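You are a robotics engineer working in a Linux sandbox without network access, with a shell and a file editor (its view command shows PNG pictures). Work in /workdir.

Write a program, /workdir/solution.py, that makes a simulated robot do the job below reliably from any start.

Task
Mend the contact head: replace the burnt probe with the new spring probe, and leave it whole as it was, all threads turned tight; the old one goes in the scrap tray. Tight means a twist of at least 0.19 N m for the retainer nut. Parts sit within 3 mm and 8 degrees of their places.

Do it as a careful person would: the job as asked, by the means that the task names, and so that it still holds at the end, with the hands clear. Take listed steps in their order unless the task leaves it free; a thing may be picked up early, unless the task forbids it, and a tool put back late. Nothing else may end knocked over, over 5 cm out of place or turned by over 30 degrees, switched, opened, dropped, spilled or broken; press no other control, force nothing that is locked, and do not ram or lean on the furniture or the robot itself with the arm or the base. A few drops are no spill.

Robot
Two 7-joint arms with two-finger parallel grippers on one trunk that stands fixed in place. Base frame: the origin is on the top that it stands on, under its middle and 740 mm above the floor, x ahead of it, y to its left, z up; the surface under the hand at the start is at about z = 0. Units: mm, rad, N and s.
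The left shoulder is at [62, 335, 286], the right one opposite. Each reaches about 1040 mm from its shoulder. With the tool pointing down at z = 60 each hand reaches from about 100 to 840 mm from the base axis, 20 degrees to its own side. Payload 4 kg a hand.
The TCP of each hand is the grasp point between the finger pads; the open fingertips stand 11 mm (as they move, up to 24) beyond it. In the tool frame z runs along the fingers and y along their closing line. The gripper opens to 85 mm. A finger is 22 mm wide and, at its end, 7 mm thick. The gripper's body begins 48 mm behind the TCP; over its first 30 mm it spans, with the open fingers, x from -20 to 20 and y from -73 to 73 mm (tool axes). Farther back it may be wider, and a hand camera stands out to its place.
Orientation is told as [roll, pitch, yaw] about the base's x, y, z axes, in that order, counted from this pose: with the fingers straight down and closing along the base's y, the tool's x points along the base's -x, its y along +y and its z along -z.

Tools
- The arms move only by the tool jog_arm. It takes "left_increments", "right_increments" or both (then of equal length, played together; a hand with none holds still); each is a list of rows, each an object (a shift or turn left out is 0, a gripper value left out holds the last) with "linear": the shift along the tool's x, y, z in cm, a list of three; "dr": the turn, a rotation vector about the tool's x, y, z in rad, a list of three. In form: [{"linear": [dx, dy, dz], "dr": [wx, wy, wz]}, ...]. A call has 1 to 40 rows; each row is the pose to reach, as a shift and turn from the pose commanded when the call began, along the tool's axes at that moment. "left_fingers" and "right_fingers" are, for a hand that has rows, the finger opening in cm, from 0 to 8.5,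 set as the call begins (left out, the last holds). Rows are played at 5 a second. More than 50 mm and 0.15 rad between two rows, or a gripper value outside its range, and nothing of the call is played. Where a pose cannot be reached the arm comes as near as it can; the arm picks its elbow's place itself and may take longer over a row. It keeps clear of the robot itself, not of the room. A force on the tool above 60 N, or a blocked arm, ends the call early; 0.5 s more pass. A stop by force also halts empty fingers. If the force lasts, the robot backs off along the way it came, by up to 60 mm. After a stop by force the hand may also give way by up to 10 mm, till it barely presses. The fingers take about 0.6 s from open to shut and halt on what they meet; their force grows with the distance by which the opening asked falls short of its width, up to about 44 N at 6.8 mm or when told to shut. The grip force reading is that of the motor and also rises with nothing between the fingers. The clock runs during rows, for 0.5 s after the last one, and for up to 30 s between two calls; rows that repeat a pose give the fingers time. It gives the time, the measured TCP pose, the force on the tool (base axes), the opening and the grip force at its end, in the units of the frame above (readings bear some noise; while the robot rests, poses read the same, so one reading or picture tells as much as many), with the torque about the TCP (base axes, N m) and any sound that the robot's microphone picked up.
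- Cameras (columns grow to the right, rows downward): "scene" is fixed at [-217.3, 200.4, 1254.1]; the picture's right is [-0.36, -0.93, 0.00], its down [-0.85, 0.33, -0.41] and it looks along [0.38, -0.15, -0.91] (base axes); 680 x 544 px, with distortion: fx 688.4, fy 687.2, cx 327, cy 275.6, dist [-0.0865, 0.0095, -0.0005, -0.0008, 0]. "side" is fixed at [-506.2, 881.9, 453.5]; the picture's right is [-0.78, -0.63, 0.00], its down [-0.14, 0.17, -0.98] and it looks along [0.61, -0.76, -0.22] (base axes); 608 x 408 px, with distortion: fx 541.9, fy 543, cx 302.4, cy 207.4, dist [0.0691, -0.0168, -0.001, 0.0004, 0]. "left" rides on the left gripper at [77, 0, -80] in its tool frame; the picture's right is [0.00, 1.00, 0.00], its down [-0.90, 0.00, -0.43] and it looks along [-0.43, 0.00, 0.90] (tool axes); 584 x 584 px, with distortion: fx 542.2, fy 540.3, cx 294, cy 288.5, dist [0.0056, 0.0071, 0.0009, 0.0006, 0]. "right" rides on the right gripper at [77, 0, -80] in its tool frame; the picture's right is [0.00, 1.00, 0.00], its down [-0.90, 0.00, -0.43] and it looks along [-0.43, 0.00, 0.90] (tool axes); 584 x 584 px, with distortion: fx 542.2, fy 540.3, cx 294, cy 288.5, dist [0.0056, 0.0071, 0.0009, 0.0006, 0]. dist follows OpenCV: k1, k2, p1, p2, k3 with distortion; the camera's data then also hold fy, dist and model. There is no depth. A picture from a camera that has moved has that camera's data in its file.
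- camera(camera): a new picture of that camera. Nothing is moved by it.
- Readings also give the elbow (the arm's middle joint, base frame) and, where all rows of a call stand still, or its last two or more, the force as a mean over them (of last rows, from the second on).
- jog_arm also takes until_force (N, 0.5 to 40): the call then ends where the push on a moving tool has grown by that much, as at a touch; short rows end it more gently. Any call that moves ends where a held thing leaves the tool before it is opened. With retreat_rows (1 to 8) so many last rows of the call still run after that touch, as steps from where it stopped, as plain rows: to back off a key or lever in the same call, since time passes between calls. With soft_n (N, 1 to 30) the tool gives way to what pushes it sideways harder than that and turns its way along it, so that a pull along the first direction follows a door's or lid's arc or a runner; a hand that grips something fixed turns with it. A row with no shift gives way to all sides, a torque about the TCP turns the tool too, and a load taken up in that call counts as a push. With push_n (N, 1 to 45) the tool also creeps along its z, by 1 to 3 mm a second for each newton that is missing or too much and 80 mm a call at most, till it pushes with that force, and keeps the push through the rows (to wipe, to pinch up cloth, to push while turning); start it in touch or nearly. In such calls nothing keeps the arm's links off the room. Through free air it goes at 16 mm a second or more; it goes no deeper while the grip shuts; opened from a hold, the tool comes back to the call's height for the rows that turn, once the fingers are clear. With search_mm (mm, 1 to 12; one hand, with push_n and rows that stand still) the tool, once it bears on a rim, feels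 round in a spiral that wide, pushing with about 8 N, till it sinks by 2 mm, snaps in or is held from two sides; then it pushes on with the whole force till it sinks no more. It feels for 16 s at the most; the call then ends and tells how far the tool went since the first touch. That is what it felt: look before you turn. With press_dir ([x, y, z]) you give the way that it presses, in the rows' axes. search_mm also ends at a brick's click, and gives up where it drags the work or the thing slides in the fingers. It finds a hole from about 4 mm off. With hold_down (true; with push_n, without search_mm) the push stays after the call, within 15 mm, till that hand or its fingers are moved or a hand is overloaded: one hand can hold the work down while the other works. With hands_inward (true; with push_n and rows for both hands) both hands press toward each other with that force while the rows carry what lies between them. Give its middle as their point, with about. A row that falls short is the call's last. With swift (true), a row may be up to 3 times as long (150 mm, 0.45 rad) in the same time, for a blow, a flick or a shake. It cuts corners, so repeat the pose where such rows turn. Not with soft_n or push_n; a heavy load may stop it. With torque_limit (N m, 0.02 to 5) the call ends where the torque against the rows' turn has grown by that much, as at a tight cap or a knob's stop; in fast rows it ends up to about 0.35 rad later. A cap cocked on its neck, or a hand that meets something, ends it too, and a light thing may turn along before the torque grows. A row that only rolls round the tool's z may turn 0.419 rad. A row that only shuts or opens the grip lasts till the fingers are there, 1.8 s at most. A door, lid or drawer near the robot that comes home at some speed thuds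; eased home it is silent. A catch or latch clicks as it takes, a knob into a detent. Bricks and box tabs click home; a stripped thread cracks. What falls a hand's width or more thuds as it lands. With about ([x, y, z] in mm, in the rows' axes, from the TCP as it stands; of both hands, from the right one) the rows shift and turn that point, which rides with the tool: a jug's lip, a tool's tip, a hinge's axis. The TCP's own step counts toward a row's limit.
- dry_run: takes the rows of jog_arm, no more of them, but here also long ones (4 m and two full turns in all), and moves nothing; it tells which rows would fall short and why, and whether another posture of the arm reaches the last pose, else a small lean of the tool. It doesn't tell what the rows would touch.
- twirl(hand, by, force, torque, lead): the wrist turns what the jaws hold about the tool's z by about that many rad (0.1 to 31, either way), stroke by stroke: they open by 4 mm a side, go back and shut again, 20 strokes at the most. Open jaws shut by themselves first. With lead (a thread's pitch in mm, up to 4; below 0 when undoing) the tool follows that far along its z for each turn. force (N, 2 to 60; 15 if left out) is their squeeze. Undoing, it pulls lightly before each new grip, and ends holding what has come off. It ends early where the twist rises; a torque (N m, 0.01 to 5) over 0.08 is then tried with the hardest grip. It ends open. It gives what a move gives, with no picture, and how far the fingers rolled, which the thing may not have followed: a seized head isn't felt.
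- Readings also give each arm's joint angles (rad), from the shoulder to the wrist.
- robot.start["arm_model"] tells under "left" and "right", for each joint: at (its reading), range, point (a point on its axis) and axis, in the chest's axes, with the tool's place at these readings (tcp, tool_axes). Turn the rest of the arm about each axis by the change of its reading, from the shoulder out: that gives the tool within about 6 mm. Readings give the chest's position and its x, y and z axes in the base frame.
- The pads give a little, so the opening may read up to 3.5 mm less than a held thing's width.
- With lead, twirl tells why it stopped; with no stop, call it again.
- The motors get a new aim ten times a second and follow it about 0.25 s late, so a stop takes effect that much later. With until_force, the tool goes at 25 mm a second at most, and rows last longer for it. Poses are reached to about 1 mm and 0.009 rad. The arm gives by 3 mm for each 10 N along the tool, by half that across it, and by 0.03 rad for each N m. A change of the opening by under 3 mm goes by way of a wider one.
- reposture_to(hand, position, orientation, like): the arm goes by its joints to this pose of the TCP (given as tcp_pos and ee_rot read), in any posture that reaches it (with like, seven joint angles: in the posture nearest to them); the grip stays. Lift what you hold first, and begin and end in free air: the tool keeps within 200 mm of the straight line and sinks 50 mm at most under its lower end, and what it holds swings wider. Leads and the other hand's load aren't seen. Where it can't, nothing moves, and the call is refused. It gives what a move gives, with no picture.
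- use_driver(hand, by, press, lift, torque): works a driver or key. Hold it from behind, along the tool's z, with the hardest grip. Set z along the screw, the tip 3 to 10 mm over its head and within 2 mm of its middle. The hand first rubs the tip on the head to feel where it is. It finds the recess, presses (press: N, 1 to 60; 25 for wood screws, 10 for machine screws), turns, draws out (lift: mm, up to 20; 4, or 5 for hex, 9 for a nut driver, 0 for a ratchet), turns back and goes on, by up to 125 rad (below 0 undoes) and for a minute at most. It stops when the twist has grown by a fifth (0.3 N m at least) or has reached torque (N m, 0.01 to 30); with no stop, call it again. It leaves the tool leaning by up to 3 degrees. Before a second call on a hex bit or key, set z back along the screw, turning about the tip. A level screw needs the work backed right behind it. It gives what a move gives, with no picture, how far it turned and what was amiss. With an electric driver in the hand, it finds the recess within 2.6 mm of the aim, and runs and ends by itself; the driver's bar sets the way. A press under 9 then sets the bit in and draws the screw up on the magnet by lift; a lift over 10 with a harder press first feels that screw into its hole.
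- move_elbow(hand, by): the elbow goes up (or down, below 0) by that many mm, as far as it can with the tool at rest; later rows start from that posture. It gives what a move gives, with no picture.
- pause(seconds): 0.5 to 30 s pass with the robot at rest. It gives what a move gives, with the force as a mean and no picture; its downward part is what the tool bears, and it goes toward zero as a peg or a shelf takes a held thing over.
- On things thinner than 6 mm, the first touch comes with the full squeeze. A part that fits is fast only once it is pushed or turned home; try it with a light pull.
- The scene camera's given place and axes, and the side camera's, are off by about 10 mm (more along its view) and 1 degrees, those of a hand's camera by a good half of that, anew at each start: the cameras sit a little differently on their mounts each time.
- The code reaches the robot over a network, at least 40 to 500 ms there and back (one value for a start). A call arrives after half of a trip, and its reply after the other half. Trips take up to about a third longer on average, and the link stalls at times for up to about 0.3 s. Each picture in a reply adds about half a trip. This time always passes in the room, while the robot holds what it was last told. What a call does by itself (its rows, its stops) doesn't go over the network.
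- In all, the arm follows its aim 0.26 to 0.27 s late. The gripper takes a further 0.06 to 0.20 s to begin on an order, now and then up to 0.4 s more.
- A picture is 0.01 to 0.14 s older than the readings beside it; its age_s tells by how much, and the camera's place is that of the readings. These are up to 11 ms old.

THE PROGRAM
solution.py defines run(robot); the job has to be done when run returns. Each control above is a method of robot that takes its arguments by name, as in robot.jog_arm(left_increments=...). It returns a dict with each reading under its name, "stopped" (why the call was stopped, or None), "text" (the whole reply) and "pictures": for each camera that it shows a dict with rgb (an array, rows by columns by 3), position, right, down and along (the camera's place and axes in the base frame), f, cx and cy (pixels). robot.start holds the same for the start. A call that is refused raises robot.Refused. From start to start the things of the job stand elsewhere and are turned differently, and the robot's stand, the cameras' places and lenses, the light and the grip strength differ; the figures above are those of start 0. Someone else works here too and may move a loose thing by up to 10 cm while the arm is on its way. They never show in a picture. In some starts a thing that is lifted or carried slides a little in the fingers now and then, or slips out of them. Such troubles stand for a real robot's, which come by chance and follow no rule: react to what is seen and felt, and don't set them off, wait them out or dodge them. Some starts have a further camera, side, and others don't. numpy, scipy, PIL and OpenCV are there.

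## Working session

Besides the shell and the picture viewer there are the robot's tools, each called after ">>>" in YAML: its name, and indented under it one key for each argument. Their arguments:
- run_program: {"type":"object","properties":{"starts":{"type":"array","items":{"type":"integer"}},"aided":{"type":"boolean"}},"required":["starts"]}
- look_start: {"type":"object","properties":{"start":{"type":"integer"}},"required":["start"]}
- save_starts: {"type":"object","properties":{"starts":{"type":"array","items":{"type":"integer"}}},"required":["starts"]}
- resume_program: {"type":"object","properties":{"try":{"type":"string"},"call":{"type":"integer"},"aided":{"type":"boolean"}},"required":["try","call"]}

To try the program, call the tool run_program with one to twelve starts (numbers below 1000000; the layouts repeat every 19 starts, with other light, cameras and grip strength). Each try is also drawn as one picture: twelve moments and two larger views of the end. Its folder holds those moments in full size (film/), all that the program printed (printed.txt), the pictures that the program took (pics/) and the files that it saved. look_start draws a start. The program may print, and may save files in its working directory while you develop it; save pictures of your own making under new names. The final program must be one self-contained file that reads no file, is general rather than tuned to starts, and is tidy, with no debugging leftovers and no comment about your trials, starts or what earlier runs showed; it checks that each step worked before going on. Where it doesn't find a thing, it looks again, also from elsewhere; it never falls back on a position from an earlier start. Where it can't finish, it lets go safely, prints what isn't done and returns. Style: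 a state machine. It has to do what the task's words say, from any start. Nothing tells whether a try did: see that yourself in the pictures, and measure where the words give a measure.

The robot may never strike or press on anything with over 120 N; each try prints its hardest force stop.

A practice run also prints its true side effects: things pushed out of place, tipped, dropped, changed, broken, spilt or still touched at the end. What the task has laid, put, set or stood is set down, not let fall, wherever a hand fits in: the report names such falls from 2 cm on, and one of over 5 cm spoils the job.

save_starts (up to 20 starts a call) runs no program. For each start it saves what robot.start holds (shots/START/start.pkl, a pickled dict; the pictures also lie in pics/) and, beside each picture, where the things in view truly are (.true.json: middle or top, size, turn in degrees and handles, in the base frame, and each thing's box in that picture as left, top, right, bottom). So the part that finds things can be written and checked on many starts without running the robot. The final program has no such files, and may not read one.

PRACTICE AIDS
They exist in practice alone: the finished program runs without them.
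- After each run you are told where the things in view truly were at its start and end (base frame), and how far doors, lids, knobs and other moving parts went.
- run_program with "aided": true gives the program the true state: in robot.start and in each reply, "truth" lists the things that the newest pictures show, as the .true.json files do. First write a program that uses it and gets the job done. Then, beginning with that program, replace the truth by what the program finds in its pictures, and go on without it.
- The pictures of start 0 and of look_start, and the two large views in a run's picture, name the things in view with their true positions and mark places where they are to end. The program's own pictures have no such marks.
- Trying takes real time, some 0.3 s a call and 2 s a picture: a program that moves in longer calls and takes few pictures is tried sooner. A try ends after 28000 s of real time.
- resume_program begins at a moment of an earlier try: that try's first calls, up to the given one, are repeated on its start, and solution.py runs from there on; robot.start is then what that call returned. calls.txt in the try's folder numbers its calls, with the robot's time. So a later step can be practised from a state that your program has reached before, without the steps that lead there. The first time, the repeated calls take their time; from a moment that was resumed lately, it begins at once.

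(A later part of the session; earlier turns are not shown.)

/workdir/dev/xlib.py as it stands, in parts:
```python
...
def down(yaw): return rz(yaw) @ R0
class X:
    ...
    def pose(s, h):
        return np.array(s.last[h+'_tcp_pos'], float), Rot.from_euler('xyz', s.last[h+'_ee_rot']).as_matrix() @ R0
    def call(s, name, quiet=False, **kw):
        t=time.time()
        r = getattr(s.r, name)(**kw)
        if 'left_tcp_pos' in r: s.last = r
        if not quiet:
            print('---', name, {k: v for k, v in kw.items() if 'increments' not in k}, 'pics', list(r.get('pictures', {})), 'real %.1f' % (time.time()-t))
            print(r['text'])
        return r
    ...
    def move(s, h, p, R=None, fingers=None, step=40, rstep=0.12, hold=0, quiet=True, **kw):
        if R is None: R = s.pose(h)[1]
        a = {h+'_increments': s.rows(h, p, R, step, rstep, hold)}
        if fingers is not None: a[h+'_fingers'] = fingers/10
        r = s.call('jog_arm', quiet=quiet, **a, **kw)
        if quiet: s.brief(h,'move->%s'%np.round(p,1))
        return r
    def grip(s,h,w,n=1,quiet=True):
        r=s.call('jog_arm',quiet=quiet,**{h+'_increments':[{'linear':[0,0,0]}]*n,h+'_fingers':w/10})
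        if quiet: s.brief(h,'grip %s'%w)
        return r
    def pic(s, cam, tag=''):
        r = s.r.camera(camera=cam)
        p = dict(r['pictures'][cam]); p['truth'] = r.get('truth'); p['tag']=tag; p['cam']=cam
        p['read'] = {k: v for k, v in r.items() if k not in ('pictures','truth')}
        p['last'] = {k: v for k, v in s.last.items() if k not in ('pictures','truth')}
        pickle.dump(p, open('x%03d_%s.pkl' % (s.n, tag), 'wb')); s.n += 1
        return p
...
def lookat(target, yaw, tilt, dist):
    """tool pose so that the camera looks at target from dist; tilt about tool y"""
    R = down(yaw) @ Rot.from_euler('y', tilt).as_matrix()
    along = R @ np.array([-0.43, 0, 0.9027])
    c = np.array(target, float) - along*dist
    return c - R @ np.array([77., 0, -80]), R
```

>>> run_program:
  starts: [9]
  aided: true

```text
start 9: the program ran to its end; ended at 153 s after 49 calls; force stops 0; side effects: none; picture: runs/003_start9/film.png
truly, at the start (base frame, mm): spring probe middle [418.0, -10.0, 55.0], turned 0.0 degrees; spring probe middle [444.0, -10.0, 55.0], turned 0.0 degrees; spring probe middle [219.0, -92.0, 23.0], turned 57.0 degrees; spring probe middle [522.0, -10.0, 55.0], turned 0.0 degrees; probe retainer middle [470.0, -10.0, 67.0], turned 0.0 degrees; retainer nut middle [470.0, -10.0, 83.0], turned 0.0 degrees; probe guard middle [470.0, -10.0, 71.0], turned 0.0 degrees; burnt probe middle [496.0, -10.0, 55.0], turned 0.0 degrees; scrap tray top [720.0, 10.0, 4.0], turned 0.0 degrees; leaflet middle [445.0, 209.0, 133.0], turned -1.0 degrees; spares block middle [260.0, -10.0, 8.0], turned 0.0 degrees; scrap tray middle [720.0, 10.0, 15.0], turned 0.0 degrees
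truly, at the end (base frame, mm): spring probe middle [418.0, -10.0, 55.0], turned 0.0 degrees; spring probe middle [444.0, -10.0, 55.0], turned -1.0 degrees; spring probe middle [219.0, -92.0, 23.0], turned 57.0 degrees; spring probe middle [522.0, -10.0, 55.0], turned 0.0 degrees; probe retainer middle [470.0, -10.0, 67.0], turned 0.0 degrees; retainer nut middle [470.0, -10.0, 86.0], turned 149.0 degrees; probe guard middle [569.0, -160.0, 31.0], turned 0.0 degrees; burnt probe middle [496.0, -10.0, 55.0], turned 0.0 degrees; scrap tray top [720.0, 10.0, 4.0], turned 0.0 degrees; leaflet middle [445.0, 209.0, 133.0], turned -1.0 degrees; spares block middle [260.0, -10.0, 8.0], turned 0.0 degrees; scrap tray middle [720.0, 10.0, 15.0], turned 0.0 degrees
 rot [0.004, 0.444, 0.009] F [0.5, 0.7, -0.2] M [-0.02, 0.01, 0.0] w 60.0 g 0.0 q [0.279, 1.136, -0.721, 0.819, 0.346, 1.676, 2.372] stop None
move->[470.   -1.  160.5] right t 63.9 p [471.0, -1.9, 161.2] rot [-0.002, -0.003, -1.571] F [-0.9, 0.5, 0.2] M [-0.03, 0.01, -0.01] w 60.4 g 0.1 q [0.503, 0.667, -0.291, 1.426, 0.204, 1.082, 0.738] stop None
move->[479.  -10.  160.5] right t 67.9 p [478.1, -10.1, 160.2] rot [-0.005, 0.0, 3.14] F [-0.9, -0.3, -0.6] M [0.02, 0.0, 0.0] w 59.9 g 0.0 q [0.707, 0.639, 0.101, 1.445, -0.073, 1.059, -0.592] stop None
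move->[470. -10. 150.] right t 72.0 p [469.5, -9.9, 149.8] rot [0.0, -0.007, -1.569] F [-0.6, -0.8, -0.1] M [0.03, -0.02, -0.02] w 45.3 g 0.1 q [0.482, 0.67, -0.307, 1.464, 0.225, 1.047, 0.731] stop None
move->[470. -10.  99.] right t 74.0 p [470.4, -9.7, 99.8] rot [-0.003, 0.0, -1.572] F [-0.1, 0.3, 2.5] M [-0.04, -0.04, -0.05] w 45.3 g 0.6 q [0.485, 0.738, -0.293, 1.52, 0.244, 0.922, 0.716] stop None
move->[470. -10.  99.] right t 75.0 p [470.6, -9.8, 100.0] rot [0.007, 0.003, -1.573] F [-0.6, 0.5, 4.9] M [0.01, 0.17, 0.01] w 45.6 g 1.1 q [0.487, 0.733, -0.291, 1.531, 0.248, 0.908, 0.71] stop None
--- twirl {'hand': 'right', 'by': -31, 'force': 25, 'lead': -1.5} pics [] real 91.2
time: 151.8
left_tcp_pos: [413.4, 201.1, 363.3]
left_ee_rot: [0.0, 0.0, 0.0]
left_force: [1.1, -0.7, -0.7]
left_mean force: [0.16, -0.09, -0.02]
left_moment: [0.01, -0.03, 0.0]
left_width: 85.4
left_grasp_force: 0.1
left_joint angles: [-0.19, 0.204, -0.672, 1.496, 0.127, 1.485, 2.66]
left_elbow: [138.3, 353.1, 697.3]
right_tcp_pos: [469.9, -10.5, 103.7]
right_ee_rot: [0.012, -0.007, 1.042]
right_force: [0.2, 1.0, -0.1]
right_mean force: [-0.23, -0.19, -0.1]
right_moment: [-0.02, -0.01, -0.03]
right_width: 37.8
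right_grasp_force: 0.0
right_joint angles: [0.138, 0.937, -0.979, 1.51, 0.815, 1.136, 2.908]
right_elbow: [396.1, -292.0, 539.4]
chest position: [0.1, 0.0, 285.9]
chest axes: [[1.0, 0.0, 0.0], [0.0, 1.0, 0.0], [0.0, 0.0, 1.0]]
fingers rolled: -15.184
strokes: 6
    T spring probe [418.0, -10.0, 55.0] 0.0 0 [32.0, 78.0]
    T spring probe [444.0, -10.0, 55.0] -1.0 0 [32.0, 78.0]
    T spring probe [219.0, -92.0, 23.0] 57.0 0 [0.0, 46.0]
    T spring probe [522.0, -10.0, 55.0] 0.0 0 [32.0, 78.0]
    T probe retainer [470.0, -10.0, 67.0] 0.0 0 [62.0, 72.0]
    T retainer nut [470.0, -10.0, 86.0] 149.0 0 [75.0, 98.0]
    T probe guard [569.0, -160.0, 31.0] 0.0 0 [0.0, 62.0]
    T burnt probe [496.0, -10.0, 55.0] 0.0 0 [32.0, 78.0]
```

```bash
cd /workdir/runs/003_start9; cat printed.txt | cut -c1-230 | grep -v '^left' | head -110; python3 ../../dev/mont.py x*_g[0-3].pkl x*_n*.pkl -c 4 -s 0.85
```

```text
move->[ 470 -170   40] right t 2.6 p [470.9, -171.1, 39.0] rot [0.0, 0.0, 0.0] F [0.2, -0.1, -0.1] M [-0.01, 0.0, -0.05] w 85.3 g 0.1 q [0.005, 0.775, -0.55, 1.855, 0.613, 0.688, 2.225] stop None
move->[ 470 -170    5] right t 5.8 p [469.2, -168.8, 10.9] rot [0.0, 0.0, -0.002] F [-0.3, 0.6, 0.2] M [-0.03, 0.02, 0.03] w 85.3 g 0.6 q [0.04, 0.824, -0.506, 1.869, 0.656, 0.621, 2.182] stop stopped in row 12 (right hand): the f
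touch w=85 right t 7.1 p [469.4, -168.9, 11.0] rot [0.0, 0.0, -0.002] F [-0.1, -0.1, 1.0] M [0.0, 0.01, 0.0] w 85.3 g 0.3 q [0.038, 0.824, -0.506, 1.869, 0.658, 0.621, 2.182] stop None
move->[ 470 -170   40] right t 8.6 p [469.6, -169.9, 39.7] rot [-0.002, 0.0, 0.0] F [0.3, 0.6, 0.9] M [0.01, -0.01, -0.01] w 40.5 g 0.0 q [0.005, 0.773, -0.555, 1.855, 0.618, 0.691, 2.218] stop None
move->[ 470 -170    5] right t 11.0 p [469.9, -170.1, 22.5] rot [0.0, 0.002, 0.0] F [-0.9, 0.0, 1.0] M [0.05, -0.02, 0.0] w 40.5 g 0.0 q [0.021, 0.806, -0.531, 1.862, 0.644, 0.653, 2.197] stop stopped in row 8 (right hand): the fo
touch w=40 right t 12.2 p [470.1, -170.1, 22.6] rot [0.0, 0.002, 0.0] F [0.5, 0.0, 0.1] M [0.0, -0.02, -0.01] w 40.5 g 0.2 q [0.021, 0.806, -0.531, 1.862, 0.644, 0.653, 2.197] stop None
move->[ 470 -170   40] right t 13.7 p [470.3, -170.3, 39.7] rot [0.0, 0.002, 0.0] F [0.4, 0.5, -0.9] M [-0.01, -0.04, 0.02] w 25.6 g 0.0 q [0.002, 0.777, -0.559, 1.854, 0.62, 0.695, 2.218] stop None
move->[ 470 -170    5] right t 16.0 p [470.2, -170.0, 23.9] rot [0.0, 0.002, 0.0] F [-1.0, -0.5, 0.5] M [-0.02, -0.02, -0.02] w 25.3 g 0.0 q [0.017, 0.805, -0.536, 1.861, 0.644, 0.658, 2.197] stop stopped in row 8 (right hand): th
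touch w=25 right t 17.3 p [470.2, -170.0, 23.9] rot [0.0, 0.002, 0.0] F [0.5, 0.2, 0.4] M [-0.01, -0.01, 0.02] w 25.5 g 0.0 q [0.017, 0.805, -0.536, 1.861, 0.646, 0.658, 2.196] stop None
move->[ 470 -170   40] right t 18.7 p [469.5, -170.7, 40.7] rot [0.002, -0.007, 0.0] F [-0.1, 0.1, 0.5] M [0.0, 0.01, 0.02] w 12.3 g 0.1 q [0.0, 0.768, -0.559, 1.866, 0.628, 0.682, 2.208] stop None
move->[ 470 -170    5] right t 21.0 p [470.0, -170.3, 24.3] rot [0.0, -0.007, 0.0] F [-0.9, 0.0, 0.9] M [0.0, 0.05, 0.01] w 12.3 g 0.2 q [0.017, 0.799, -0.534, 1.871, 0.654, 0.648, 2.185] stop stopped in row 8 (right hand): the fo
touch w=12 right t 22.3 p [470.3, -170.3, 24.2] rot [0.0, 0.002, 0.0] F [0.6, 0.4, 0.5] M [-0.01, 0.0, -0.01] w 12.3 g 0.0 q [0.014, 0.805, -0.539, 1.861, 0.648, 0.66, 2.194] stop None
move->[ 470 -170   40] right t 23.7 p [469.6, -169.3, 39.2] rot [0.002, 0.0, 0.0] F [1.4, -0.9, -0.3] M [0.0, 0.02, 0.01] w 0.0 g 29.1 q [0.0, 0.777, -0.564, 1.857, 0.627, 0.691, 2.21] stop None
move->[ 470 -170    5] right t 26.1 p [469.3, -169.1, 24.1] rot [0.0, 0.0, 0.0] F [-0.9, -0.8, 0.5] M [-0.01, 0.03, 0.01] w 0.0 g 28.9 q [0.016, 0.805, -0.541, 1.864, 0.651, 0.656, 2.189] stop stopped in row 8 (right hand): the fo
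touch w=0 right t 27.4 p [469.6, -169.1, 24.1] rot [0.0, 0.0, 0.0] F [-0.1, -0.3, 0.7] M [0.0, 0.0, -0.01] w 0.0 g 29.5 q [0.016, 0.805, -0.541, 1.864, 0.653, 0.656, 2.189] stop None
move->[ 470 -170  160] right t 29.1 p [469.8, -169.9, 159.0] rot [0.0, -0.002, 0.002] F [0.2, -0.4, 0.3] M [-0.04, -0.04, 0.0] w 59.9 g 0.1 q [-0.113, 0.588, -0.733, 1.74, 0.461, 0.991, 2.349] stop None
move->[470. -10. 160.] right t 30.7 p [468.8, -9.9, 160.2] rot [-0.003, 0.0, 0.0] F [-0.6, 0.2, 0.4] M [-0.03, 0.02, -0.04] w 59.8 g 0.0 q [0.279, 0.737, -0.688, 1.445, 0.49, 1.136, 2.094] stop None
move->[470. -10. 100.] right t 32.5 p [469.5, -10.1, 99.9] rot [0.0, 0.0, 0.002] F [0.0, 0.3, -0.1] M [0.0, -0.01, -0.02] w 59.8 g 0.1 q [0.295, 0.813, -0.646, 1.518, 0.548, 0.997, 2.053] stop None
move->[470. -10. 100.] right t 33.5 p [470.9, -9.9, 100.4] rot [0.0, -0.002, 0.002] F [-0.6, 0.3, 0.5] M [-0.01, -0.01, -0.02] w 59.8 g 0.1 q [0.293, 0.815, -0.646, 1.515, 0.548, 0.997, 2.054] stop None
--- jog_arm {'right_fingers': 0.0} pics [] real 2.1
time: 35.9
right_tcp_pos: [470.8, -10.0, 100.3]
right_ee_rot: [0.0, -0.002, 0.002]
right_force: [-0.2, -0.3, 0.8]
right_mean force: [-0.12, -0.15, 0.15]
right_moment: [-0.02, -0.04, -0.02]
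right_width: 39.9
right_grasp_force: 35.2
right_joint angles: [0.293, 0.815, -0.646, 1.515, 0.548, 0.998, 2.054]
right_elbow: [351.9, -249.5, 578.0]
right joints allow a turn about the tool's z of: [6.283, -1.396]
chest position: [0.1, 0.0, 285.9]
chest axes: [[1.0, 0.0, 0.0], [0.0, 1.0, 0.0], [0.0, 0.0, 1.0]]
move->[470. -10. 103.] right t 37.7 p [469.9, -10.2, 103.7] rot [0.0, -0.003, 0.002] F [0.5, -0.2, -1.0] M [0.0, -0.09, 0.04] w 39.9 g 35.8 q [0.293, 0.808, -0.648, 1.517, 0.546, 1.0, 2.053] stop None
move->[470. -10. 110.] right t 40.7 p [470.2, -9.7, 110.4] rot [0.0, 0.002, -0.007] F [0.5, 0.4, -1.0] M [0.01, -0.01, 0.04] w 39.9 g 35.1 q [0.291, 0.801, -0.653, 1.503, 0.536, 1.021, 2.054] stop None
move->[470. -10. 175.] right t 44.1 p [470.5, -9.7, 174.5] rot [0.0, 0.002, 0.002] F [0.6, 0.6, -0.9] M [0.0, -0.01, -0.01] w 39.9 g 35.6 q [0.272, 0.724, -0.7, 1.421, 0.482, 1.173, 2.11] stop None
    T spring probe [418.0, -10.0, 55.0] 0.0 0 [32.0, 78.0]
    T spring probe [444.0, -10.0, 55.0] 0.0 0 [32.0, 78.0]
    T spring probe [219.0, -92.0, 23.0] 57.0 0 [0.0, 46.0]
    T spring probe [522.0, -10.0, 55.0] 0.0 0 [32.0, 78.0]
    T probe retainer [470.0, -10.0, 67.0] 0.0 0 [62.0, 72.0]
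    T retainer nut [470.0, -10.0, 83.0] 0.0 0 [72.0, 95.0]
    T probe guard [470.0, -10.0, 145.0] 0.0 0 [114.0, 176.0]
    T burnt probe [496.0, -10.0, 55.0] 0.0 0 [32.0, 78.0]
move->[ 570. -160.  175.] right t 47.9 p [569.9, -160.7, 176.0] rot [0.0, 0.002, 0.002] F [-0.4, 0.2, -1.3] M [-0.03, 0.0, 0.01] w 39.9 g 35.7 q [-0.054, 0.761, -0.707, 1.349, 0.497, 1.211, 2.456] stop None
move->[ 570. -160.   70.] right t 49.9 p [569.8, -159.2, 69.2] rot [0.0, 0.002, 0.002] F [0.7, 0.5, -1.8] M [-0.04, 0.0, -0.01] w 39.9 g 35.6 q [-0.024, 0.894, -0.634, 1.47, 0.592, 0.976, 2.377] stop None
--- jog_arm {'until_force': 3} pics [] real 3.0
time: 52.0
right_tcp_pos: [570.1, -160.1, 60.1]
right_ee_rot: [0.0, -0.001, 0.001]
right_force: [-0.1, -0.3, -0.4]
right_moment: [-0.06, 0.02, 0.02]
right_width: 39.9
right_grasp_force: 36.4
right_joint angles: [-0.024, 0.906, -0.627, 1.478, 0.602, 0.955, 2.37]
right_elbow: [389.0, -344.1, 547.1]
right joints allow a turn about the tool's z of: [6.283, -1.047]
chest position: [0.1, 0.0, 285.9]
chest axes: [[1.0, 0.0, 0.0], [0.0, 1.0, 0.0], [0.0, 0.0, 1.0]]
stopped in row 6 (right hand): the force on the tool changed by as much as was asked; the commanded pose now lies on the row's line, as far along as the tool got
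grip 60 right t 53.3 p [570.1, -160.1, 60.1] rot [0.0, 0.0, 0.001] F [-0.5, -0.2, 0.0] M [0.02, 0.02, -0.02] w 59.8 g 0.1 q [-0.024, 0.906, -0.627, 1.477, 0.6, 0.956, 2.372] stop None
move->[ 570. -160.  160.] right t 55.1 p [570.2, -160.2, 161.4] rot [0.002, -0.004, -0.007] F [0.3, -0.4, 0.3] M [0.03, 0.01, -0.03] w 60.5 g 0.1 q [-0.056, 0.775, -0.702, 1.377, 0.511, 1.171, 2.435] stop None
    T spring probe [418.0, -10.0, 55.0] 0.0 0 [32.0, 78.0]
    T spring probe [444.0, -10.0, 55.0] 0.0 0 [32.0, 78.0]
    T spring probe [219.0, -92.0, 23.0] 57.0 0 [0.0, 46.0]
    T spring probe [522.0, -10.0, 55.0] 0.0 0 [32.0, 78.0]
    T probe retainer [470.0, -10.0, 67.0] 0.0 0 [62.0, 72.0]
    T retainer nut [470.0, -10.0, 83.0] 0.0 0 [72.0, 95.0]
    T probe guard [569.0, -160.0, 31.0] 0.0 0 [0.0, 62.0]
    T burnt probe [496.0, -10.0, 55.0] 0.0 0 [32.0, 78.0]
move->[461.  -10.  160.5] right t 57.8 p [457.6, -10.3, 158.5] rot [-0.002, -0.004, -0.002] F [-0.8, 0.2, 0.4] M [-0.01, 0.02, -0.02] w 60.0 g 0.0 q [0.276, 0.721, -0.698, 1.489, 0.497, 1.112, 2.065] stop None
move->[504.8 -10.  124.8] right t 59.9 p [506.7, -8.7, 125.5] rot [0.004, 0.444, 0.009] F [0.5, 0.7, -0.2] M [-0.02, 0.01, 0.0] w 60.0 g 0.0 q [0.279, 1.136, -0.721, 0.819, 0.346, 1.676, 2.372] stop None
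move->[470.   -1.  160.5] right t 63.9 p [471.0, -1.9, 161.2] rot [-0.002, -0.003, -1.571] F [-0.9, 0.5, 0.2] M [-0.03, 0.01, -0.01] w 60.4 g 0.1 q [0.503, 0.667, -0.291, 1.426, 0.204, 1.082, 0.738] stop None
move->[479.  -10.  160.5] right t 67.9 p [478.1, -10.1, 160.2] rot [-0.005, 0.0, 3.14] F [-0.9, -0.3, -0.6] M [0.02, 0.0, 0.0] w 59.9 g 0.0 q [0.707, 0.639, 0.101, 1.445, -0.073, 1.059, -0.592] stop None
move->[470. -10. 150.] right t 72.0 p [469.5, -9.9, 149.8] rot [0.0, -0.007, -1.569] F [-0.6, -0.8, -0.1] M [0.03, -0.02, -0.02] w 45.3 g 0.1 q [0.482, 0.67, -0.307, 1.464, 0.225, 1.047, 0.731] stop None
move->[470. -10.  99.] right t 74.0 p [470.4, -9.7, 99.8] rot [-0.003, 0.0, -1.572] F [-0.1, 0.3, 2.5] M [-0.04, -0.04, -0.05] w 45.3 g 0.6 q [0.485, 0.738, -0.293, 1.52, 0.244, 0.922, 0.716] stop None
move->[470. -10.  99.] right t 75.0 p [470.6, -9.8, 100.0] rot [0.007, 0.003, -1.573] F [-0.6, 0.5, 4.9] M [0.01, 0.17, 0.01] w 45.6 g 1.1 q [0.487, 0.733, -0.291, 1.531, 0.248, 0.908, 0.71] stop None
--- twirl {'hand': 'right', 'by': -31, 'force': 25, 'lead': -1.5} pics [] real 91.2
time: 151.8
right_tcp_pos: [469.9, -10.5, 103.7]
right_ee_rot: [0.012, -0.007, 1.042]
right_force: [0.2, 1.0, -0.1]
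right_mean force: [-0.23, -0.19, -0.1]
right_moment: [-0.02, -0.01, -0.03]
right_width: 37.8
right_grasp_force: 0.0
right_joint angles: [0.138, 0.937, -0.979, 1.51, 0.815, 1.136, 2.908]
right_elbow: [396.1, -292.0, 539.4]
chest position: [0.1, 0.0, 285.9]
chest axes: [[1.0, 0.0, 0.0], [0.0, 1.0, 0.0], [0.0, 0.0, 1.0]]
fingers rolled: -15.184
strokes: 6
    T spring probe [418.0, -10.0, 55.0] 0.0 0 [32.0, 78.0]
    T spring probe [444.0, -10.0, 55.0] -1.0 0 [32.0, 78.0]
    T spring probe [219.0, -92.0, 23.0] 57.0 0 [0.0, 46.0]
    T spring probe [522.0, -10.0, 55.0] 0.0 0 [32.0, 78.0]
    T probe retainer [470.0, -10.0, 67.0] 0.0 0 [62.0, 72.0]
    T retainer nut [470.0, -10.0, 86.0] 149.0 0 [75.0, 98.0]
    T probe guard [569.0, -160.0, 31.0] 0.0 0 [0.0, 62.0]
    T burnt probe [496.0, -10.0, 55.0] 0.0 0 [32.0, 78.0]
```

View /workdir/v/m.png

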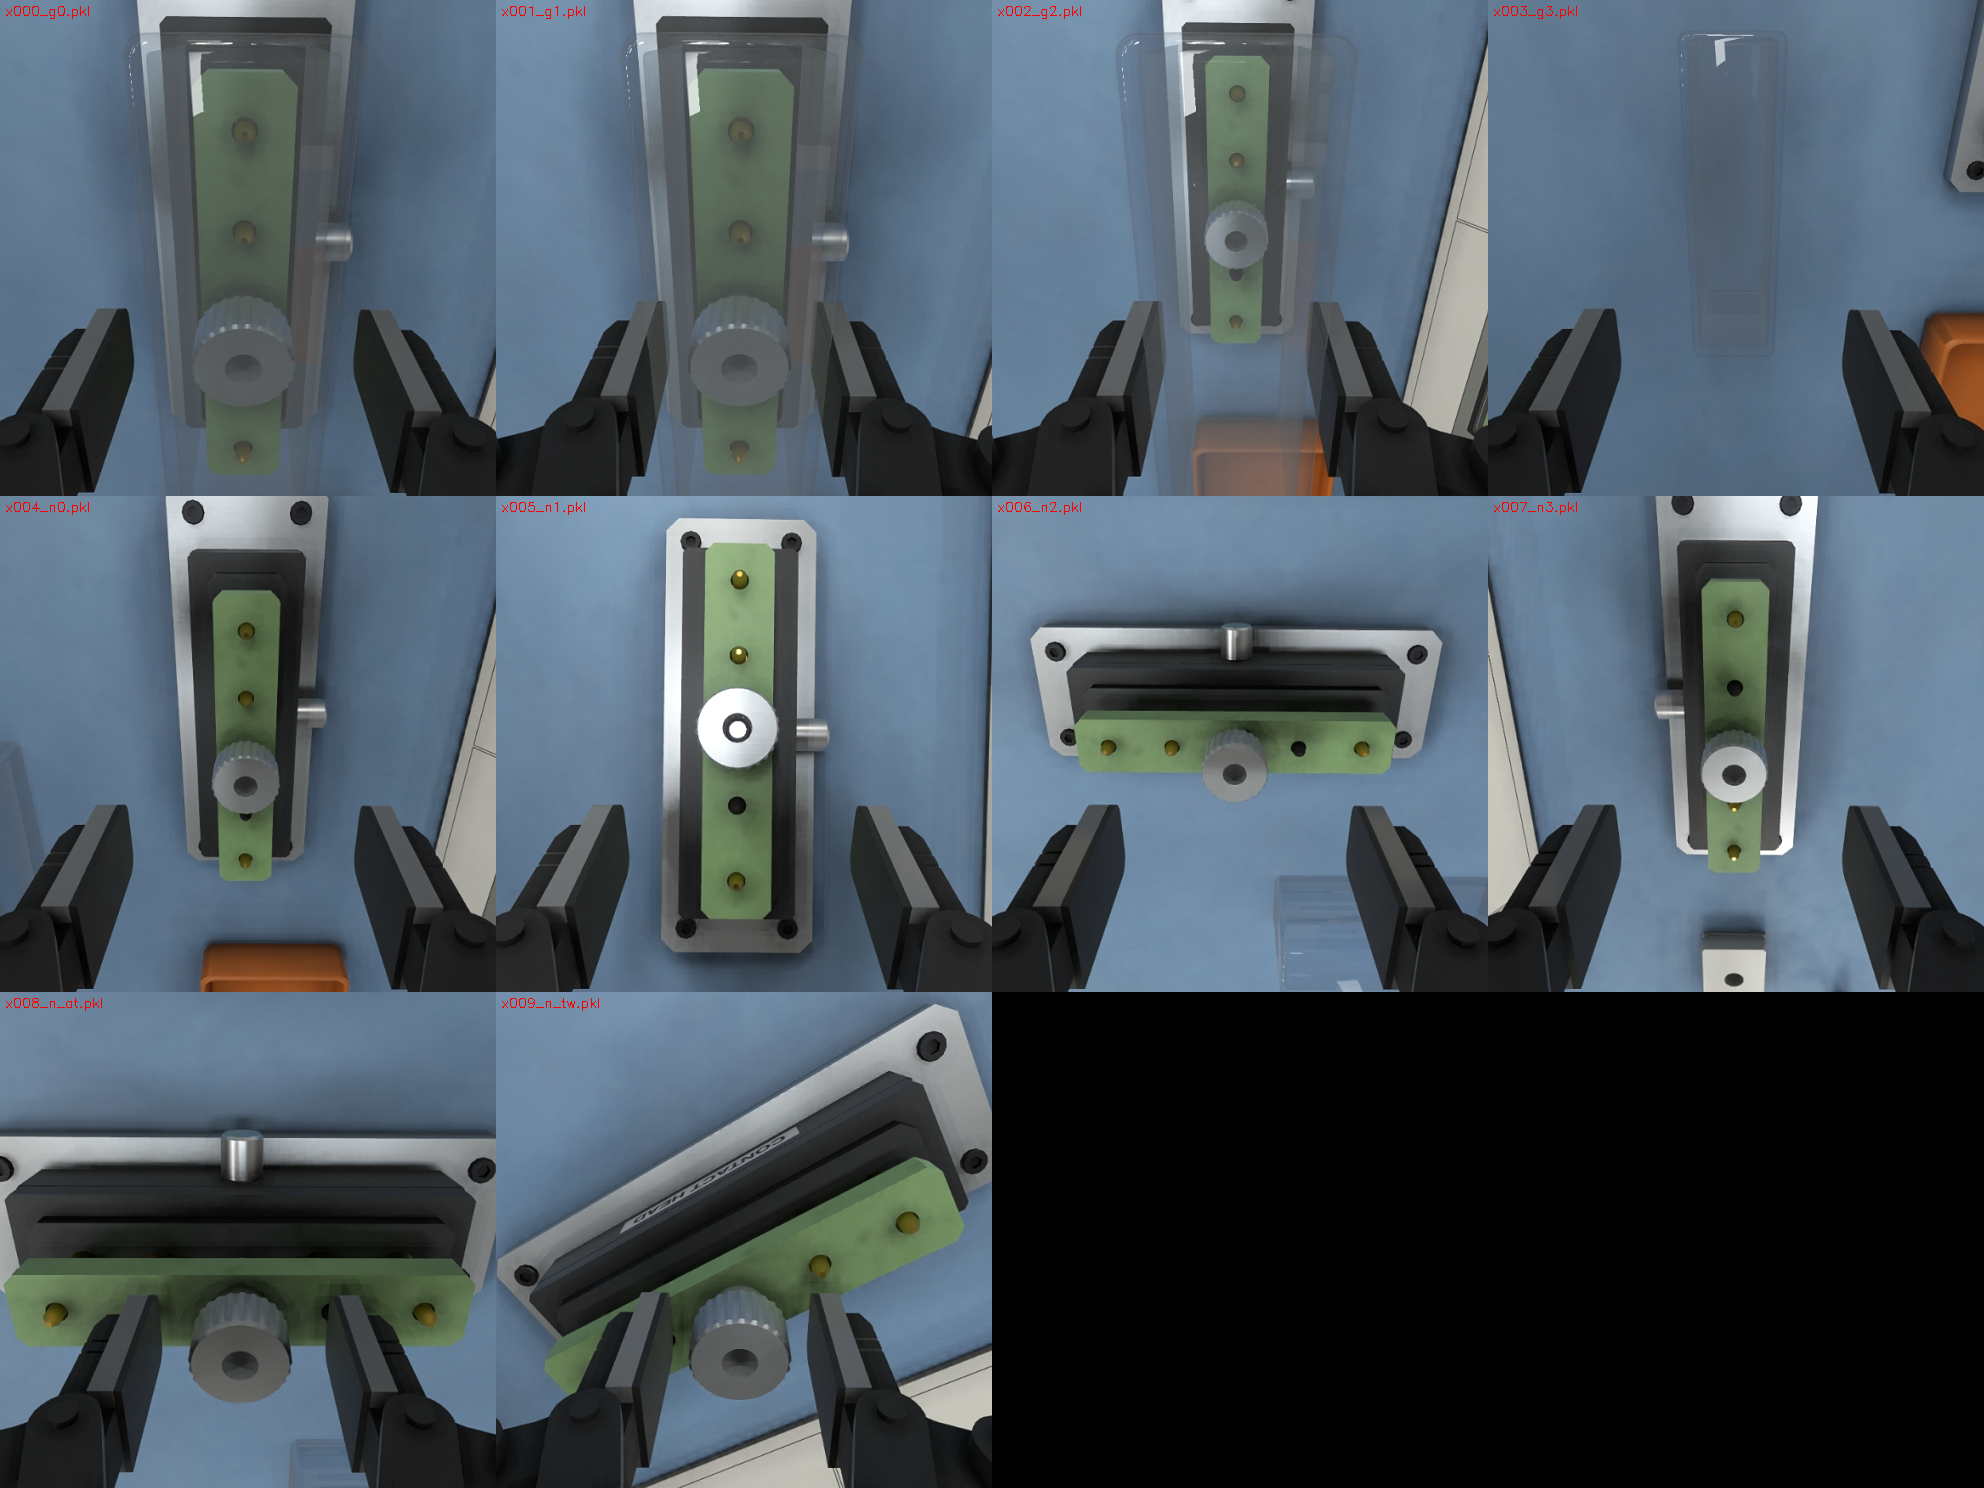

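```bash
cd /workdir/dev && tail -4 ../runs/003_start9/calls.txt; cat > e3.py <<'EOF'
def tr(x, names=None):
    r=x.r.camera(camera='scene')
    for t in r['truth']:
        if 'centre' in t and t['name'] not in('leaflet','spares block','scrap tray'): print('    T',t['name'],t['centre'],t['yaw'],t['tilt'],t['foot_top_z'])
def run(robot):
    x = X(robot)
    h='right'
    c = np.array([470,-10,0.])
    x.call('pause',quiet=True,seconds=0.5)
    x.move(h,c+[0,0,108],down(-np.pi/2),fingers=40)
    for k in range(3):
        r=x.call('twirl',hand=h,by=-31,force=25,lead=-1.5)
        x.pic(h,'n_tw')
        tr(x)
        if r['right_width']<30: break
    p,R=x.pose(h)
    x.move(h,p+[0,0,50],step=8)
    x.pic(h,'n_up')
    x.move(h,p+[0,0,50],down(0))
    x.move(h,c+[0,-110,150],down(0),step=20)
    x.move(h,c+[0,-110,45],down(0),step=20)
    x.move(h,c+[0,-110,20],down(0),step=2,until_force=3)
    x.grip(h,45)
    x.pic(h,'n_down')
    x.move(h,c+[0,-110,120],down(0),step=20)
    x.pic(h,'n_down2')
    tr(x)
    x.move(h,c+[0,-50,150],down(0),step=20)
    for i,(yaw,tilt,d) in enumerate([(0,0,190),(-np.pi/2,0,190)]):
        p,R=lookat(c+[0,0,60],yaw,tilt,d)
        x.move(h,p,R)
        x.pic(h,'r%d'%i)
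EOF
cat xlib.py e3.py > ../solution.py
```

```text
46 75.3 s camera
47 151.8 s twirl
48 152.2 s camera
49 152.6 s camera
```

>>> resume_program:
  try: "003_start9"
  call: 47
  aided: true

```text
start 9: the program ran to its end; ended at 293 s after 24 calls; force stops 0; side effects: none; picture: runs/004_start9/film.png
truly, at the start (base frame, mm): spring probe middle [418.0, -10.0, 55.0], turned 0.0 degrees; spring probe middle [444.0, -10.0, 55.0], turned 0.0 degrees; spring probe middle [219.0, -92.0, 23.0], turned 57.0 degrees; spring probe middle [522.0, -10.0, 55.0], turned 0.0 degrees; probe retainer middle [470.0, -10.0, 67.0], turned 0.0 degrees; retainer nut middle [470.0, -10.0, 83.0], turned 0.0 degrees; probe guard middle [470.0, -10.0, 71.0], turned 0.0 degrees; burnt probe middle [496.0, -10.0, 55.0], turned 0.0 degrees; scrap tray top [720.0, 10.0, 4.0], turned 0.0 degrees; leaflet middle [445.0, 209.0, 133.0], turned -1.0 degrees; spares block middle [260.0, -10.0, 8.0], turned 0.0 degrees; scrap tray middle [720.0, 10.0, 15.0], turned 0.0 degrees
truly, at the end (base frame, mm): spring probe middle [418.0, -10.0, 55.0], turned 0.0 degrees; spring probe middle [444.0, -10.0, 55.0], turned -1.0 degrees; spring probe middle [219.0, -92.0, 23.0], turned 57.0 degrees; spring probe middle [522.0, -10.0, 55.0], turned 0.0 degrees; probe retainer middle [470.0, -10.0, 67.0], turned -1.0 degrees; retainer nut middle [469.0, -120.0, 12.0], turned -113.0 degrees; probe guard middle [569.0, -160.0, 31.0], turned 0.0 degrees; burnt probe middle [496.0, -10.0, 55.0], turned -1.0 degrees; scrap tray top [720.0, 10.0, 4.0], turned 0.0 degrees; leaflet middle [445.0, 209.0, 133.0], turned -1.0 degrees; spares block middle [260.0, -10.0, 8.0],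 turned 0.0 degrees; scrap tray middle [720.0, 10.0, 15.0], turned 0.0 degrees
53] stop None
move->[470.4  -9.9 169.1] right t 275.0 p [469.9, -10.1, 168.4] rot [-0.002, -0.002, 0.002] F [0.9, 0.1, -0.5] M [0.0, 0.0, -0.01] w 23.1 g 35.7 q [0.234, 0.757, -0.782, 1.431, 0.555, 1.18, 2.053] stop None
move->[ 470. -120.  150.] right t 277.0 p [471.5, -119.5, 150.4] rot [-0.002, 0.003, 0.003] F [-0.4, -0.4, 0.0] M [-0.02, -0.04, -0.01] w 23.1 g 36.0 q [-0.033, 0.681, -0.812, 1.667, 0.555, 1.044, 2.187] stop None
move->[ 470. -120.   45.] right t 279.1 p [468.6, -120.1, 45.1] rot [0.007, 0.0, 0.004] F [0.2, 0.4, -0.5] M [-0.03, -0.01, -0.02] w 23.1 g 36.0 q [0.037, 0.831, -0.682, 1.785, 0.709, 0.784, 2.061] stop None
move->[ 470. -120.   20.] right t 281.3 p [468.4, -120.3, 35.0] rot [0.002, 0.002, -0.003] F [1.0, 0.1, 0.4] M [0.04, 0.0, 0.06] w 23.1 g 35.4 q [0.052, 0.846, -0.665, 1.787, 0.723, 0.768, 2.042] stop stopped in row 7 (right hand): the force on the tool changed by as much as was asked; the commanded pose now lies on the row's line, as far along as the tool got
grip 45 right t 282.8 p [469.4, -119.9, 34.9] rot [0.002, 0.002, -0.003] F [-0.3, 0.1, -0.4] M [0.0, 0.01, -0.02] w 45.4 g 0.1 q [0.052, 0.848, -0.665, 1.784, 0.723, 0.77, 2.046] stop None
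move->[ 470. -120.  120.] right t 285.0 p [469.5, -119.4, 120.1] rot [0.004, 0.002, -0.003] F [0.6, 0.1, -0.1] M [0.01, 0.01, -0.03] w 45.4 g 0.1 q [-0.017, 0.719, -0.784, 1.714, 0.597, 0.963, 2.143] stop None
    T spring probe [418.0, -10.0, 55.0] 0.0 0 [32.0, 78.0]
    T spring probe [444.0, -10.0, 55.0] -1.0 0 [32.0, 78.0]
    T spring probe [219.0, -92.0, 23.0] 57.0 0 [0.0, 46.0]
    T spring probe [522.0, -10.0, 55.0] 0.0 0 [32.0, 78.0]
    T probe retainer [470.0, -10.0, 67.0] -1.0 0 [62.0, 72.0]
    T retainer nut [469.0, -120.0, 12.0] -113.0 0 [0.0, 23.0]
    T probe guard [569.0, -160.0, 31.0] 0.0 0 [0.0, 62.0]
    T burnt probe [496.0, -10.0, 55.0] -1.0 0 [32.0, 78.0]
move->[470. -60. 150.] right t 287.5 p [469.7, -60.2, 149.7] rot [-0.005, -0.002, 0.003] F [-0.1, -0.1, -0.7] M [0.01, 0.01, 0.0] w 45.4 g 0.0 q [0.12, 0.728, -0.789, 1.567, 0.567, 1.091, 2.091] stop None
move->[465.3 -10.  151.5] right t 288.7 p [464.7, -9.8, 151.9] rot [-0.005, 0.0, -0.003] F [-0.4, 0.2, -0.2] M [0.0, -0.03, -0.01] w 45.4 g 0.1 q [0.241, 0.77, -0.771, 1.468, 0.569, 1.138, 2.023] stop None
move->[470.   -5.3 151.5] right t 292.8 p [471.7, -5.6, 152.1] rot [-0.002, 0.003, -1.573] F [0.5, 0.4, 0.1] M [-0.02, 0.0, 0.02] w 45.4 g 0.1 q [0.443, 0.684, -0.377, 1.447, 0.265, 1.059, 0.696] stop None
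```

```bash
cd /workdir/runs/004_start9; cat printed.txt | cut -c1-230 | grep -v '^left' | grep -v 'T spring\|T burnt\|chest' | head -50; cat calls.txt | tail -26; python3 ../../dev/mont.py x*.pkl -c 4 -s 0.85
```

```text
move->[470. -10. 108.] right t 155.7 p [470.6, -9.8, 107.6] rot [0.002, 0.0, -1.574] F [0.2, 0.2, 0.1] M [-0.01, 0.0, 0.0] w 40.5 g 0.1 q [0.463, 0.731, -0.335, 1.515, 0.276, 0.941, 0.686] stop None
--- twirl {'hand': 'right', 'by': -31, 'force': 25, 'lead': -1.5} pics [] real 90.4
time: 233.0
right_tcp_pos: [469.8, -10.2, 112.4]
right_ee_rot: [-0.007, -0.01, 1.042]
right_force: [-1.3, 0.0, 0.1]
right_mean force: [-0.08, -0.11, 0.06]
right_moment: [-0.01, 0.01, -0.01]
right_width: 36.4
right_grasp_force: 0.0
right_joint angles: [0.147, 0.916, -0.977, 1.513, 0.815, 1.141, 2.897]
right_elbow: [386.6, -288.6, 544.6]
fingers rolled: -15.184
strokes: 6
    T probe retainer [470.0, -10.0, 67.0] -1.0 0 [62.0, 72.0]
    T retainer nut [470.0, -10.0, 89.0] -53.0 0 [78.0, 101.0]
    T probe guard [569.0, -160.0, 31.0] 0.0 0 [0.0, 62.0]
--- twirl {'hand': 'right', 'by': -31, 'force': 25, 'lead': -1.5} pics [] real 38.1
time: 268.8
right_tcp_pos: [470.4, -9.9, 119.1]
right_ee_rot: [-0.004, -0.014, 1.043]
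right_force: [0.6, -0.1, -0.4]
right_moment: [0.0, -0.02, 0.02]
right_width: 23.1
right_grasp_force: 35.6
right_joint angles: [0.14, 0.911, -0.99, 1.506, 0.808, 1.154, 2.908]
right_elbow: [386.5, -293.3, 548.5]
fingers rolled: -6.283
strokes: 3
stopped: it has come off its thread and is still held
    T probe retainer [470.0, -10.0, 67.0] -1.0 0 [62.0, 72.0]
    T retainer nut [470.0, -10.0, 96.0] -53.0 1 [84.0, 107.0]
    T probe guard [569.0, -160.0, 31.0] 0.0 0 [0.0, 62.0]
move->[470.4  -9.9 169.1] right t 271.9 p [470.2, -10.1, 169.6] rot [-0.004, -0.014, 1.043] F [0.1, 0.3, -0.4] M [-0.04, 0.02, 0.01] w 23.1 g 35.8 q [0.127, 0.848, -1.033, 1.442, 0.747, 1.258, 2.953] stop None
move->[470.4  -9.9 169.1] right t 275.0 p [469.9, -10.1, 168.4] rot [-0.002, -0.002, 0.002] F [0.9, 0.1, -0.5] M [0.0, 0.0, -0.01] w 23.1 g 35.7 q [0.234, 0.757, -0.782, 1.431, 0.555, 1.18, 2.053] stop None
move->[ 470. -120.  150.] right t 277.0 p [471.5, -119.5, 150.4] rot [-0.002, 0.003, 0.003] F [-0.4, -0.4, 0.0] M [-0.02, -0.04, -0.01] w 23.1 g 36.0 q [-0.033, 0.681, -0.812, 1.667, 0.555, 1.044, 2.187] stop None
move->[ 470. -120.   45.] right t 279.1 p [468.6, -120.1, 45.1] rot [0.007, 0.0, 0.004] F [0.2, 0.4, -0.5] M [-0.03, -0.01, -0.02] w 23.1 g 36.0 q [0.037, 0.831, -0.682, 1.785, 0.709, 0.784, 2.061] stop None
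move->[ 470. -120.   20.] right t 281.3 p [468.4, -120.3, 35.0] rot [0.002, 0.002, -0.003] F [1.0, 0.1, 0.4] M [0.04, 0.0, 0.06] w 23.1 g 35.4 q [0.052, 0.846, -0.665, 1.787, 0.723, 0.768, 2.042] stop stopped in row 7 (right hand)
grip 45 right t 282.8 p [469.4, -119.9, 34.9] rot [0.002, 0.002, -0.003] F [-0.3, 0.1, -0.4] M [0.0, 0.01, -0.02] w 45.4 g 0.1 q [0.052, 0.848, -0.665, 1.784, 0.723, 0.77, 2.046] stop None
move->[ 470. -120.  120.] right t 285.0 p [469.5, -119.4, 120.1] rot [0.004, 0.002, -0.003] F [0.6, 0.1, -0.1] M [0.01, 0.01, -0.03] w 45.4 g 0.1 q [-0.017, 0.719, -0.784, 1.714, 0.597, 0.963, 2.143] stop None
    T probe retainer [470.0, -10.0, 67.0] -1.0 0 [62.0, 72.0]
    T retainer nut [469.0, -120.0, 12.0] -113.0 0 [0.0, 23.0]
    T probe guard [569.0, -160.0, 31.0] 0.0 0 [0.0, 62.0]
move->[470. -60. 150.] right t 287.5 p [469.7, -60.2, 149.7] rot [-0.005, -0.002, 0.003] F [-0.1, -0.1, -0.7] M [0.01, 0.01, 0.0] w 45.4 g 0.0 q [0.12, 0.728, -0.789, 1.567, 0.567, 1.091, 2.091] stop None
move->[465.3 -10.  151.5] right t 288.7 p [464.7, -9.8, 151.9] rot [-0.005, 0.0, -0.003] F [-0.4, 0.2, -0.2] M [0.0, -0.03, -0.01] w 45.4 g 0.1 q [0.241, 0.77, -0.771, 1.468, 0.569, 1.138, 2.023] stop None
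move->[470.   -5.3 151.5] right t 292.8 p [471.7, -5.6, 152.1] rot [-0.002, 0.003, -1.573] F [0.5, 0.4, 0.1] M [-0.02, 0.0, 0.02] w 45.4 g 0.1 q [0.443, 0.684, -0.377, 1.447, 0.265, 1.059, 0.696] stop None
46 72.3 s camera
47 149.2 s twirl
48 150.4 s pause
49 155.7 s jog_arm
50 233.0 s twirl
51 233.2 s camera
52 233.8 s camera
53 268.8 s twirl
54 269.1 s camera
55 269.5 s camera
56 271.9 s jog_arm
57 272.2 s camera
58 275.0 s jog_arm
59 277.0 s jog_arm
60 279.1 s jog_arm
61 281.3 s jog_arm
62 282.8 s jog_arm
63 283.0 s camera
64 285.0 s jog_arm
65 285.3 s camera
66 285.7 s camera
67 287.5 s jog_arm
68 288.7 s jog_arm
69 289.0 s camera
70 292.8 s jog_arm
71 293.1 s camera
```

View /workdir/v/m.png

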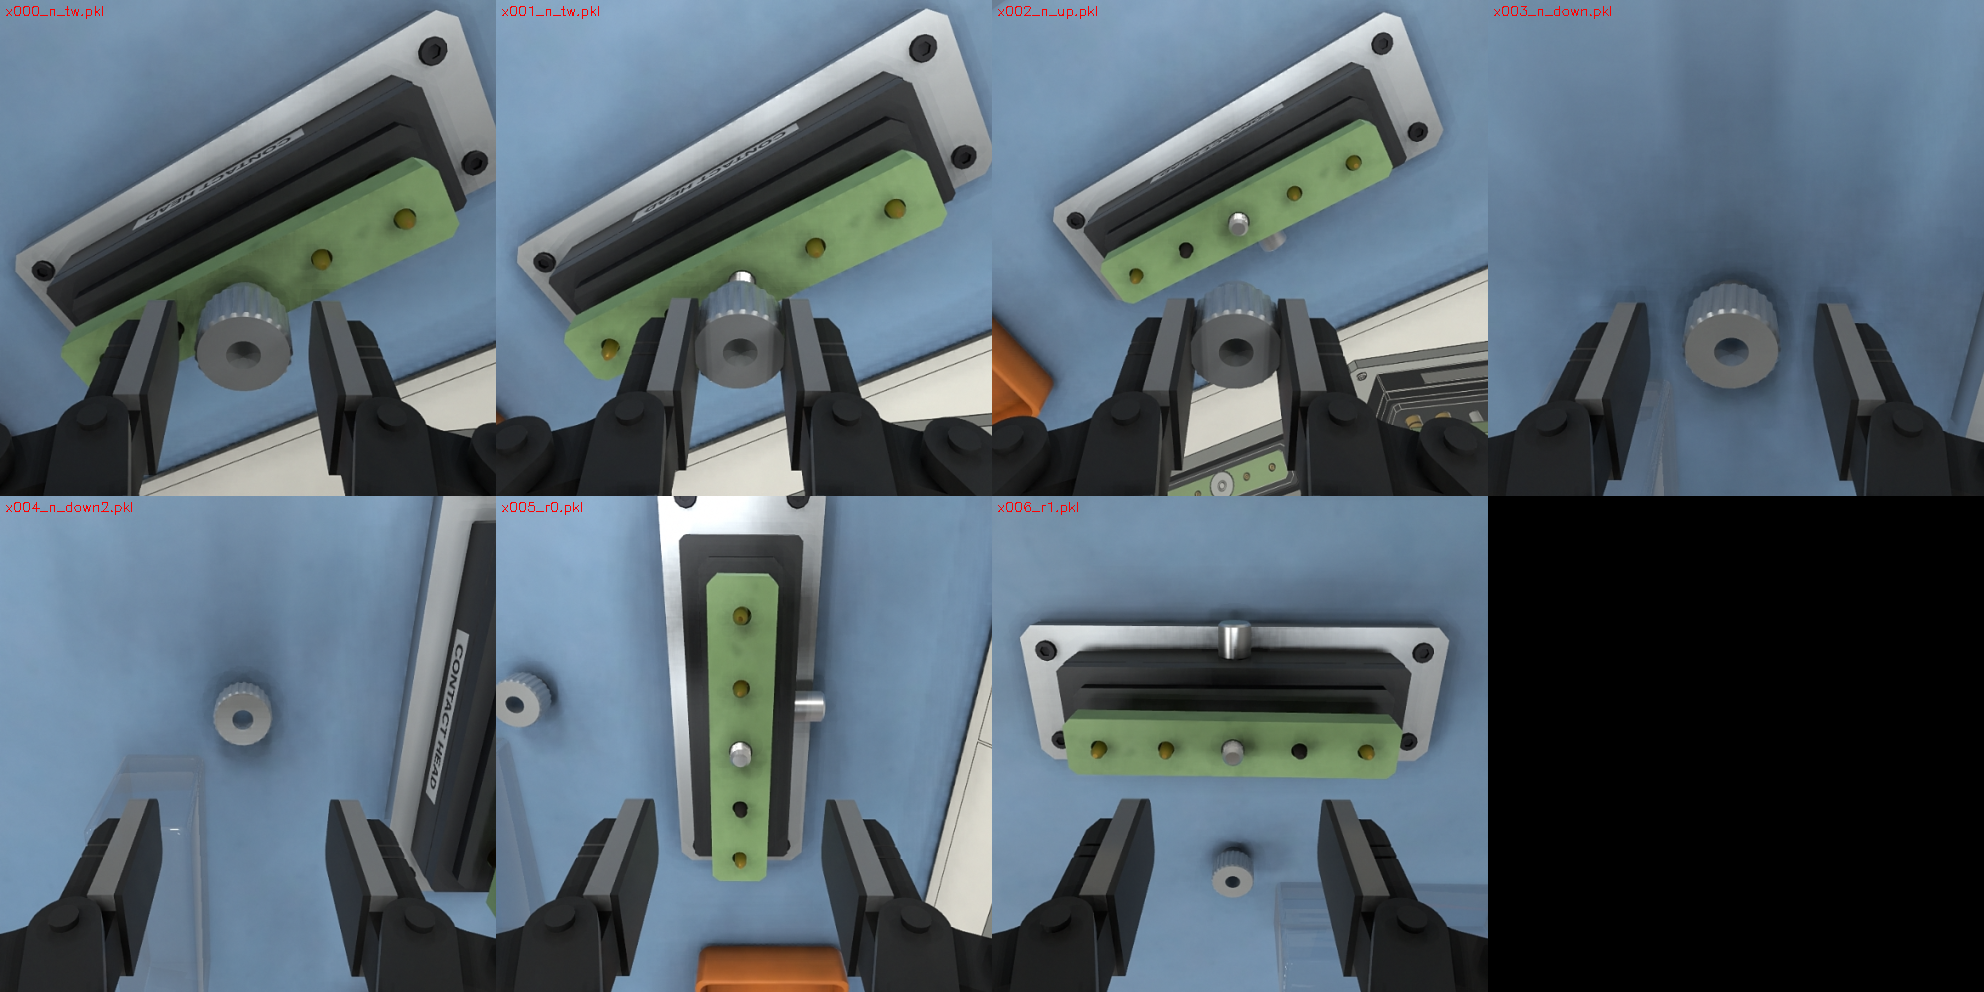

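```bash
cd /workdir/dev && cat >> xlib.py <<'EOF'
def tr(x, names=None):
    r=x.r.camera(camera='scene')
    for t in r['truth']:
        if 'centre' in t and t['name'] not in('leaflet','spares block','scrap tray'): print('    T',t['name'],t['centre'],t['yaw'],t['tilt'],t['foot_top_z'])
EOF
cat > e4.py <<'EOF'
def run(robot):
    x = X(robot)
    h='right'
    c = np.array([470,-10,0.])
    x.call('pause',quiet=True,seconds=0.5)
    x.move(h,c+[0,0,140],down(0),fingers=45)
    x.move(h,c+[0,0,84],down(0),step=10)
    x.grip(h,0)
    x.pic(h,'r_grip')
    x.move(h,c+[0,0,104],down(0),step=2)
    x.move(h,c+[0,0,140],down(0),step=10)
    x.pic(h,'r_up')
    tr(x)
    x.move(h,c+[-30,-190,140],down(0),step=20)
    x.move(h,c+[-30,-190,35],down(0),step=20)
    x.move(h,c+[-30,-190,15],down(0),step=2,until_force=3)
    x.grip(h,45)
    x.move(h,c+[-30,-190,120],down(0),step=20)
    x.pic(h,'r_down')
    x.move(h,c+[0,0,150],down(0),step=30,fingers=85)
    for i,(yaw,tilt,d) in enumerate([(0,0,170),(0,0.44,170),(-np.pi/2,0,170),(-np.pi/2,0.44,170),(-np.pi,0,170),(-3*np.pi/2,0,170),(-3*np.pi/2,-0.4,170)]):
        p,R=lookat(c+[0,0,50],yaw,tilt,d)
        x.move(h,p,R)
        x.pic(h,'p%d'%i)
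    x.move(h,c+[26,0,130],down(-np.pi),fingers=30)
    x.move(h,c+[26,0,130],down(0),fingers=30)
    x.move(h,c+[26,0,76],down(0),step=10)
    x.pic(h,'b_at')
    x.grip(h,0)
    x.pic(h,'b_grip')
    x.move(h,c+[26,0,96],down(0),step=2)
    x.move(h,c+[26,0,140],down(0),step=10)
    x.pic(h,'b_up')
    tr(x)
    x.move(h,[700,0,140],down(0),step=20)
    x.move(h,[700,0,60],down(0),step=20)
    x.move(h,[700,0,35],down(0),step=2,until_force=3)
    x.grip(h,30)
    x.move(h,[700,0,140],down(0),step=20)
    x.pic(h,'b_down')
    tr(x)
    x.move(h,c+[0,0,150],down(0),step=30,fingers=85)
    for i,(yaw,tilt,d) in enumerate([(0,0,150),(0,0.44,150),(-np.pi/2,0,150)]):
        p,R=lookat(c+[26,0,50],yaw,tilt,d)
        x.move(h,p,R)
        x.pic(h,'h%d'%i)
    s=np.array([219,-92,23.])
    x.move(h,s+[0,0,130],down(-np.pi/2),fingers=85)
    for i,(yaw,tilt,d) in enumerate([(-np.pi/2,0,150),(-np.pi,0,150),(-np.pi,-0.5,150)]):
        p,R=lookat(s,yaw,tilt,d)
        x.move(h,p,R)
        x.pic(h,'s%d'%i)
EOF
cat xlib.py e4.py > ../solution.py
```

```text
(no output)
```

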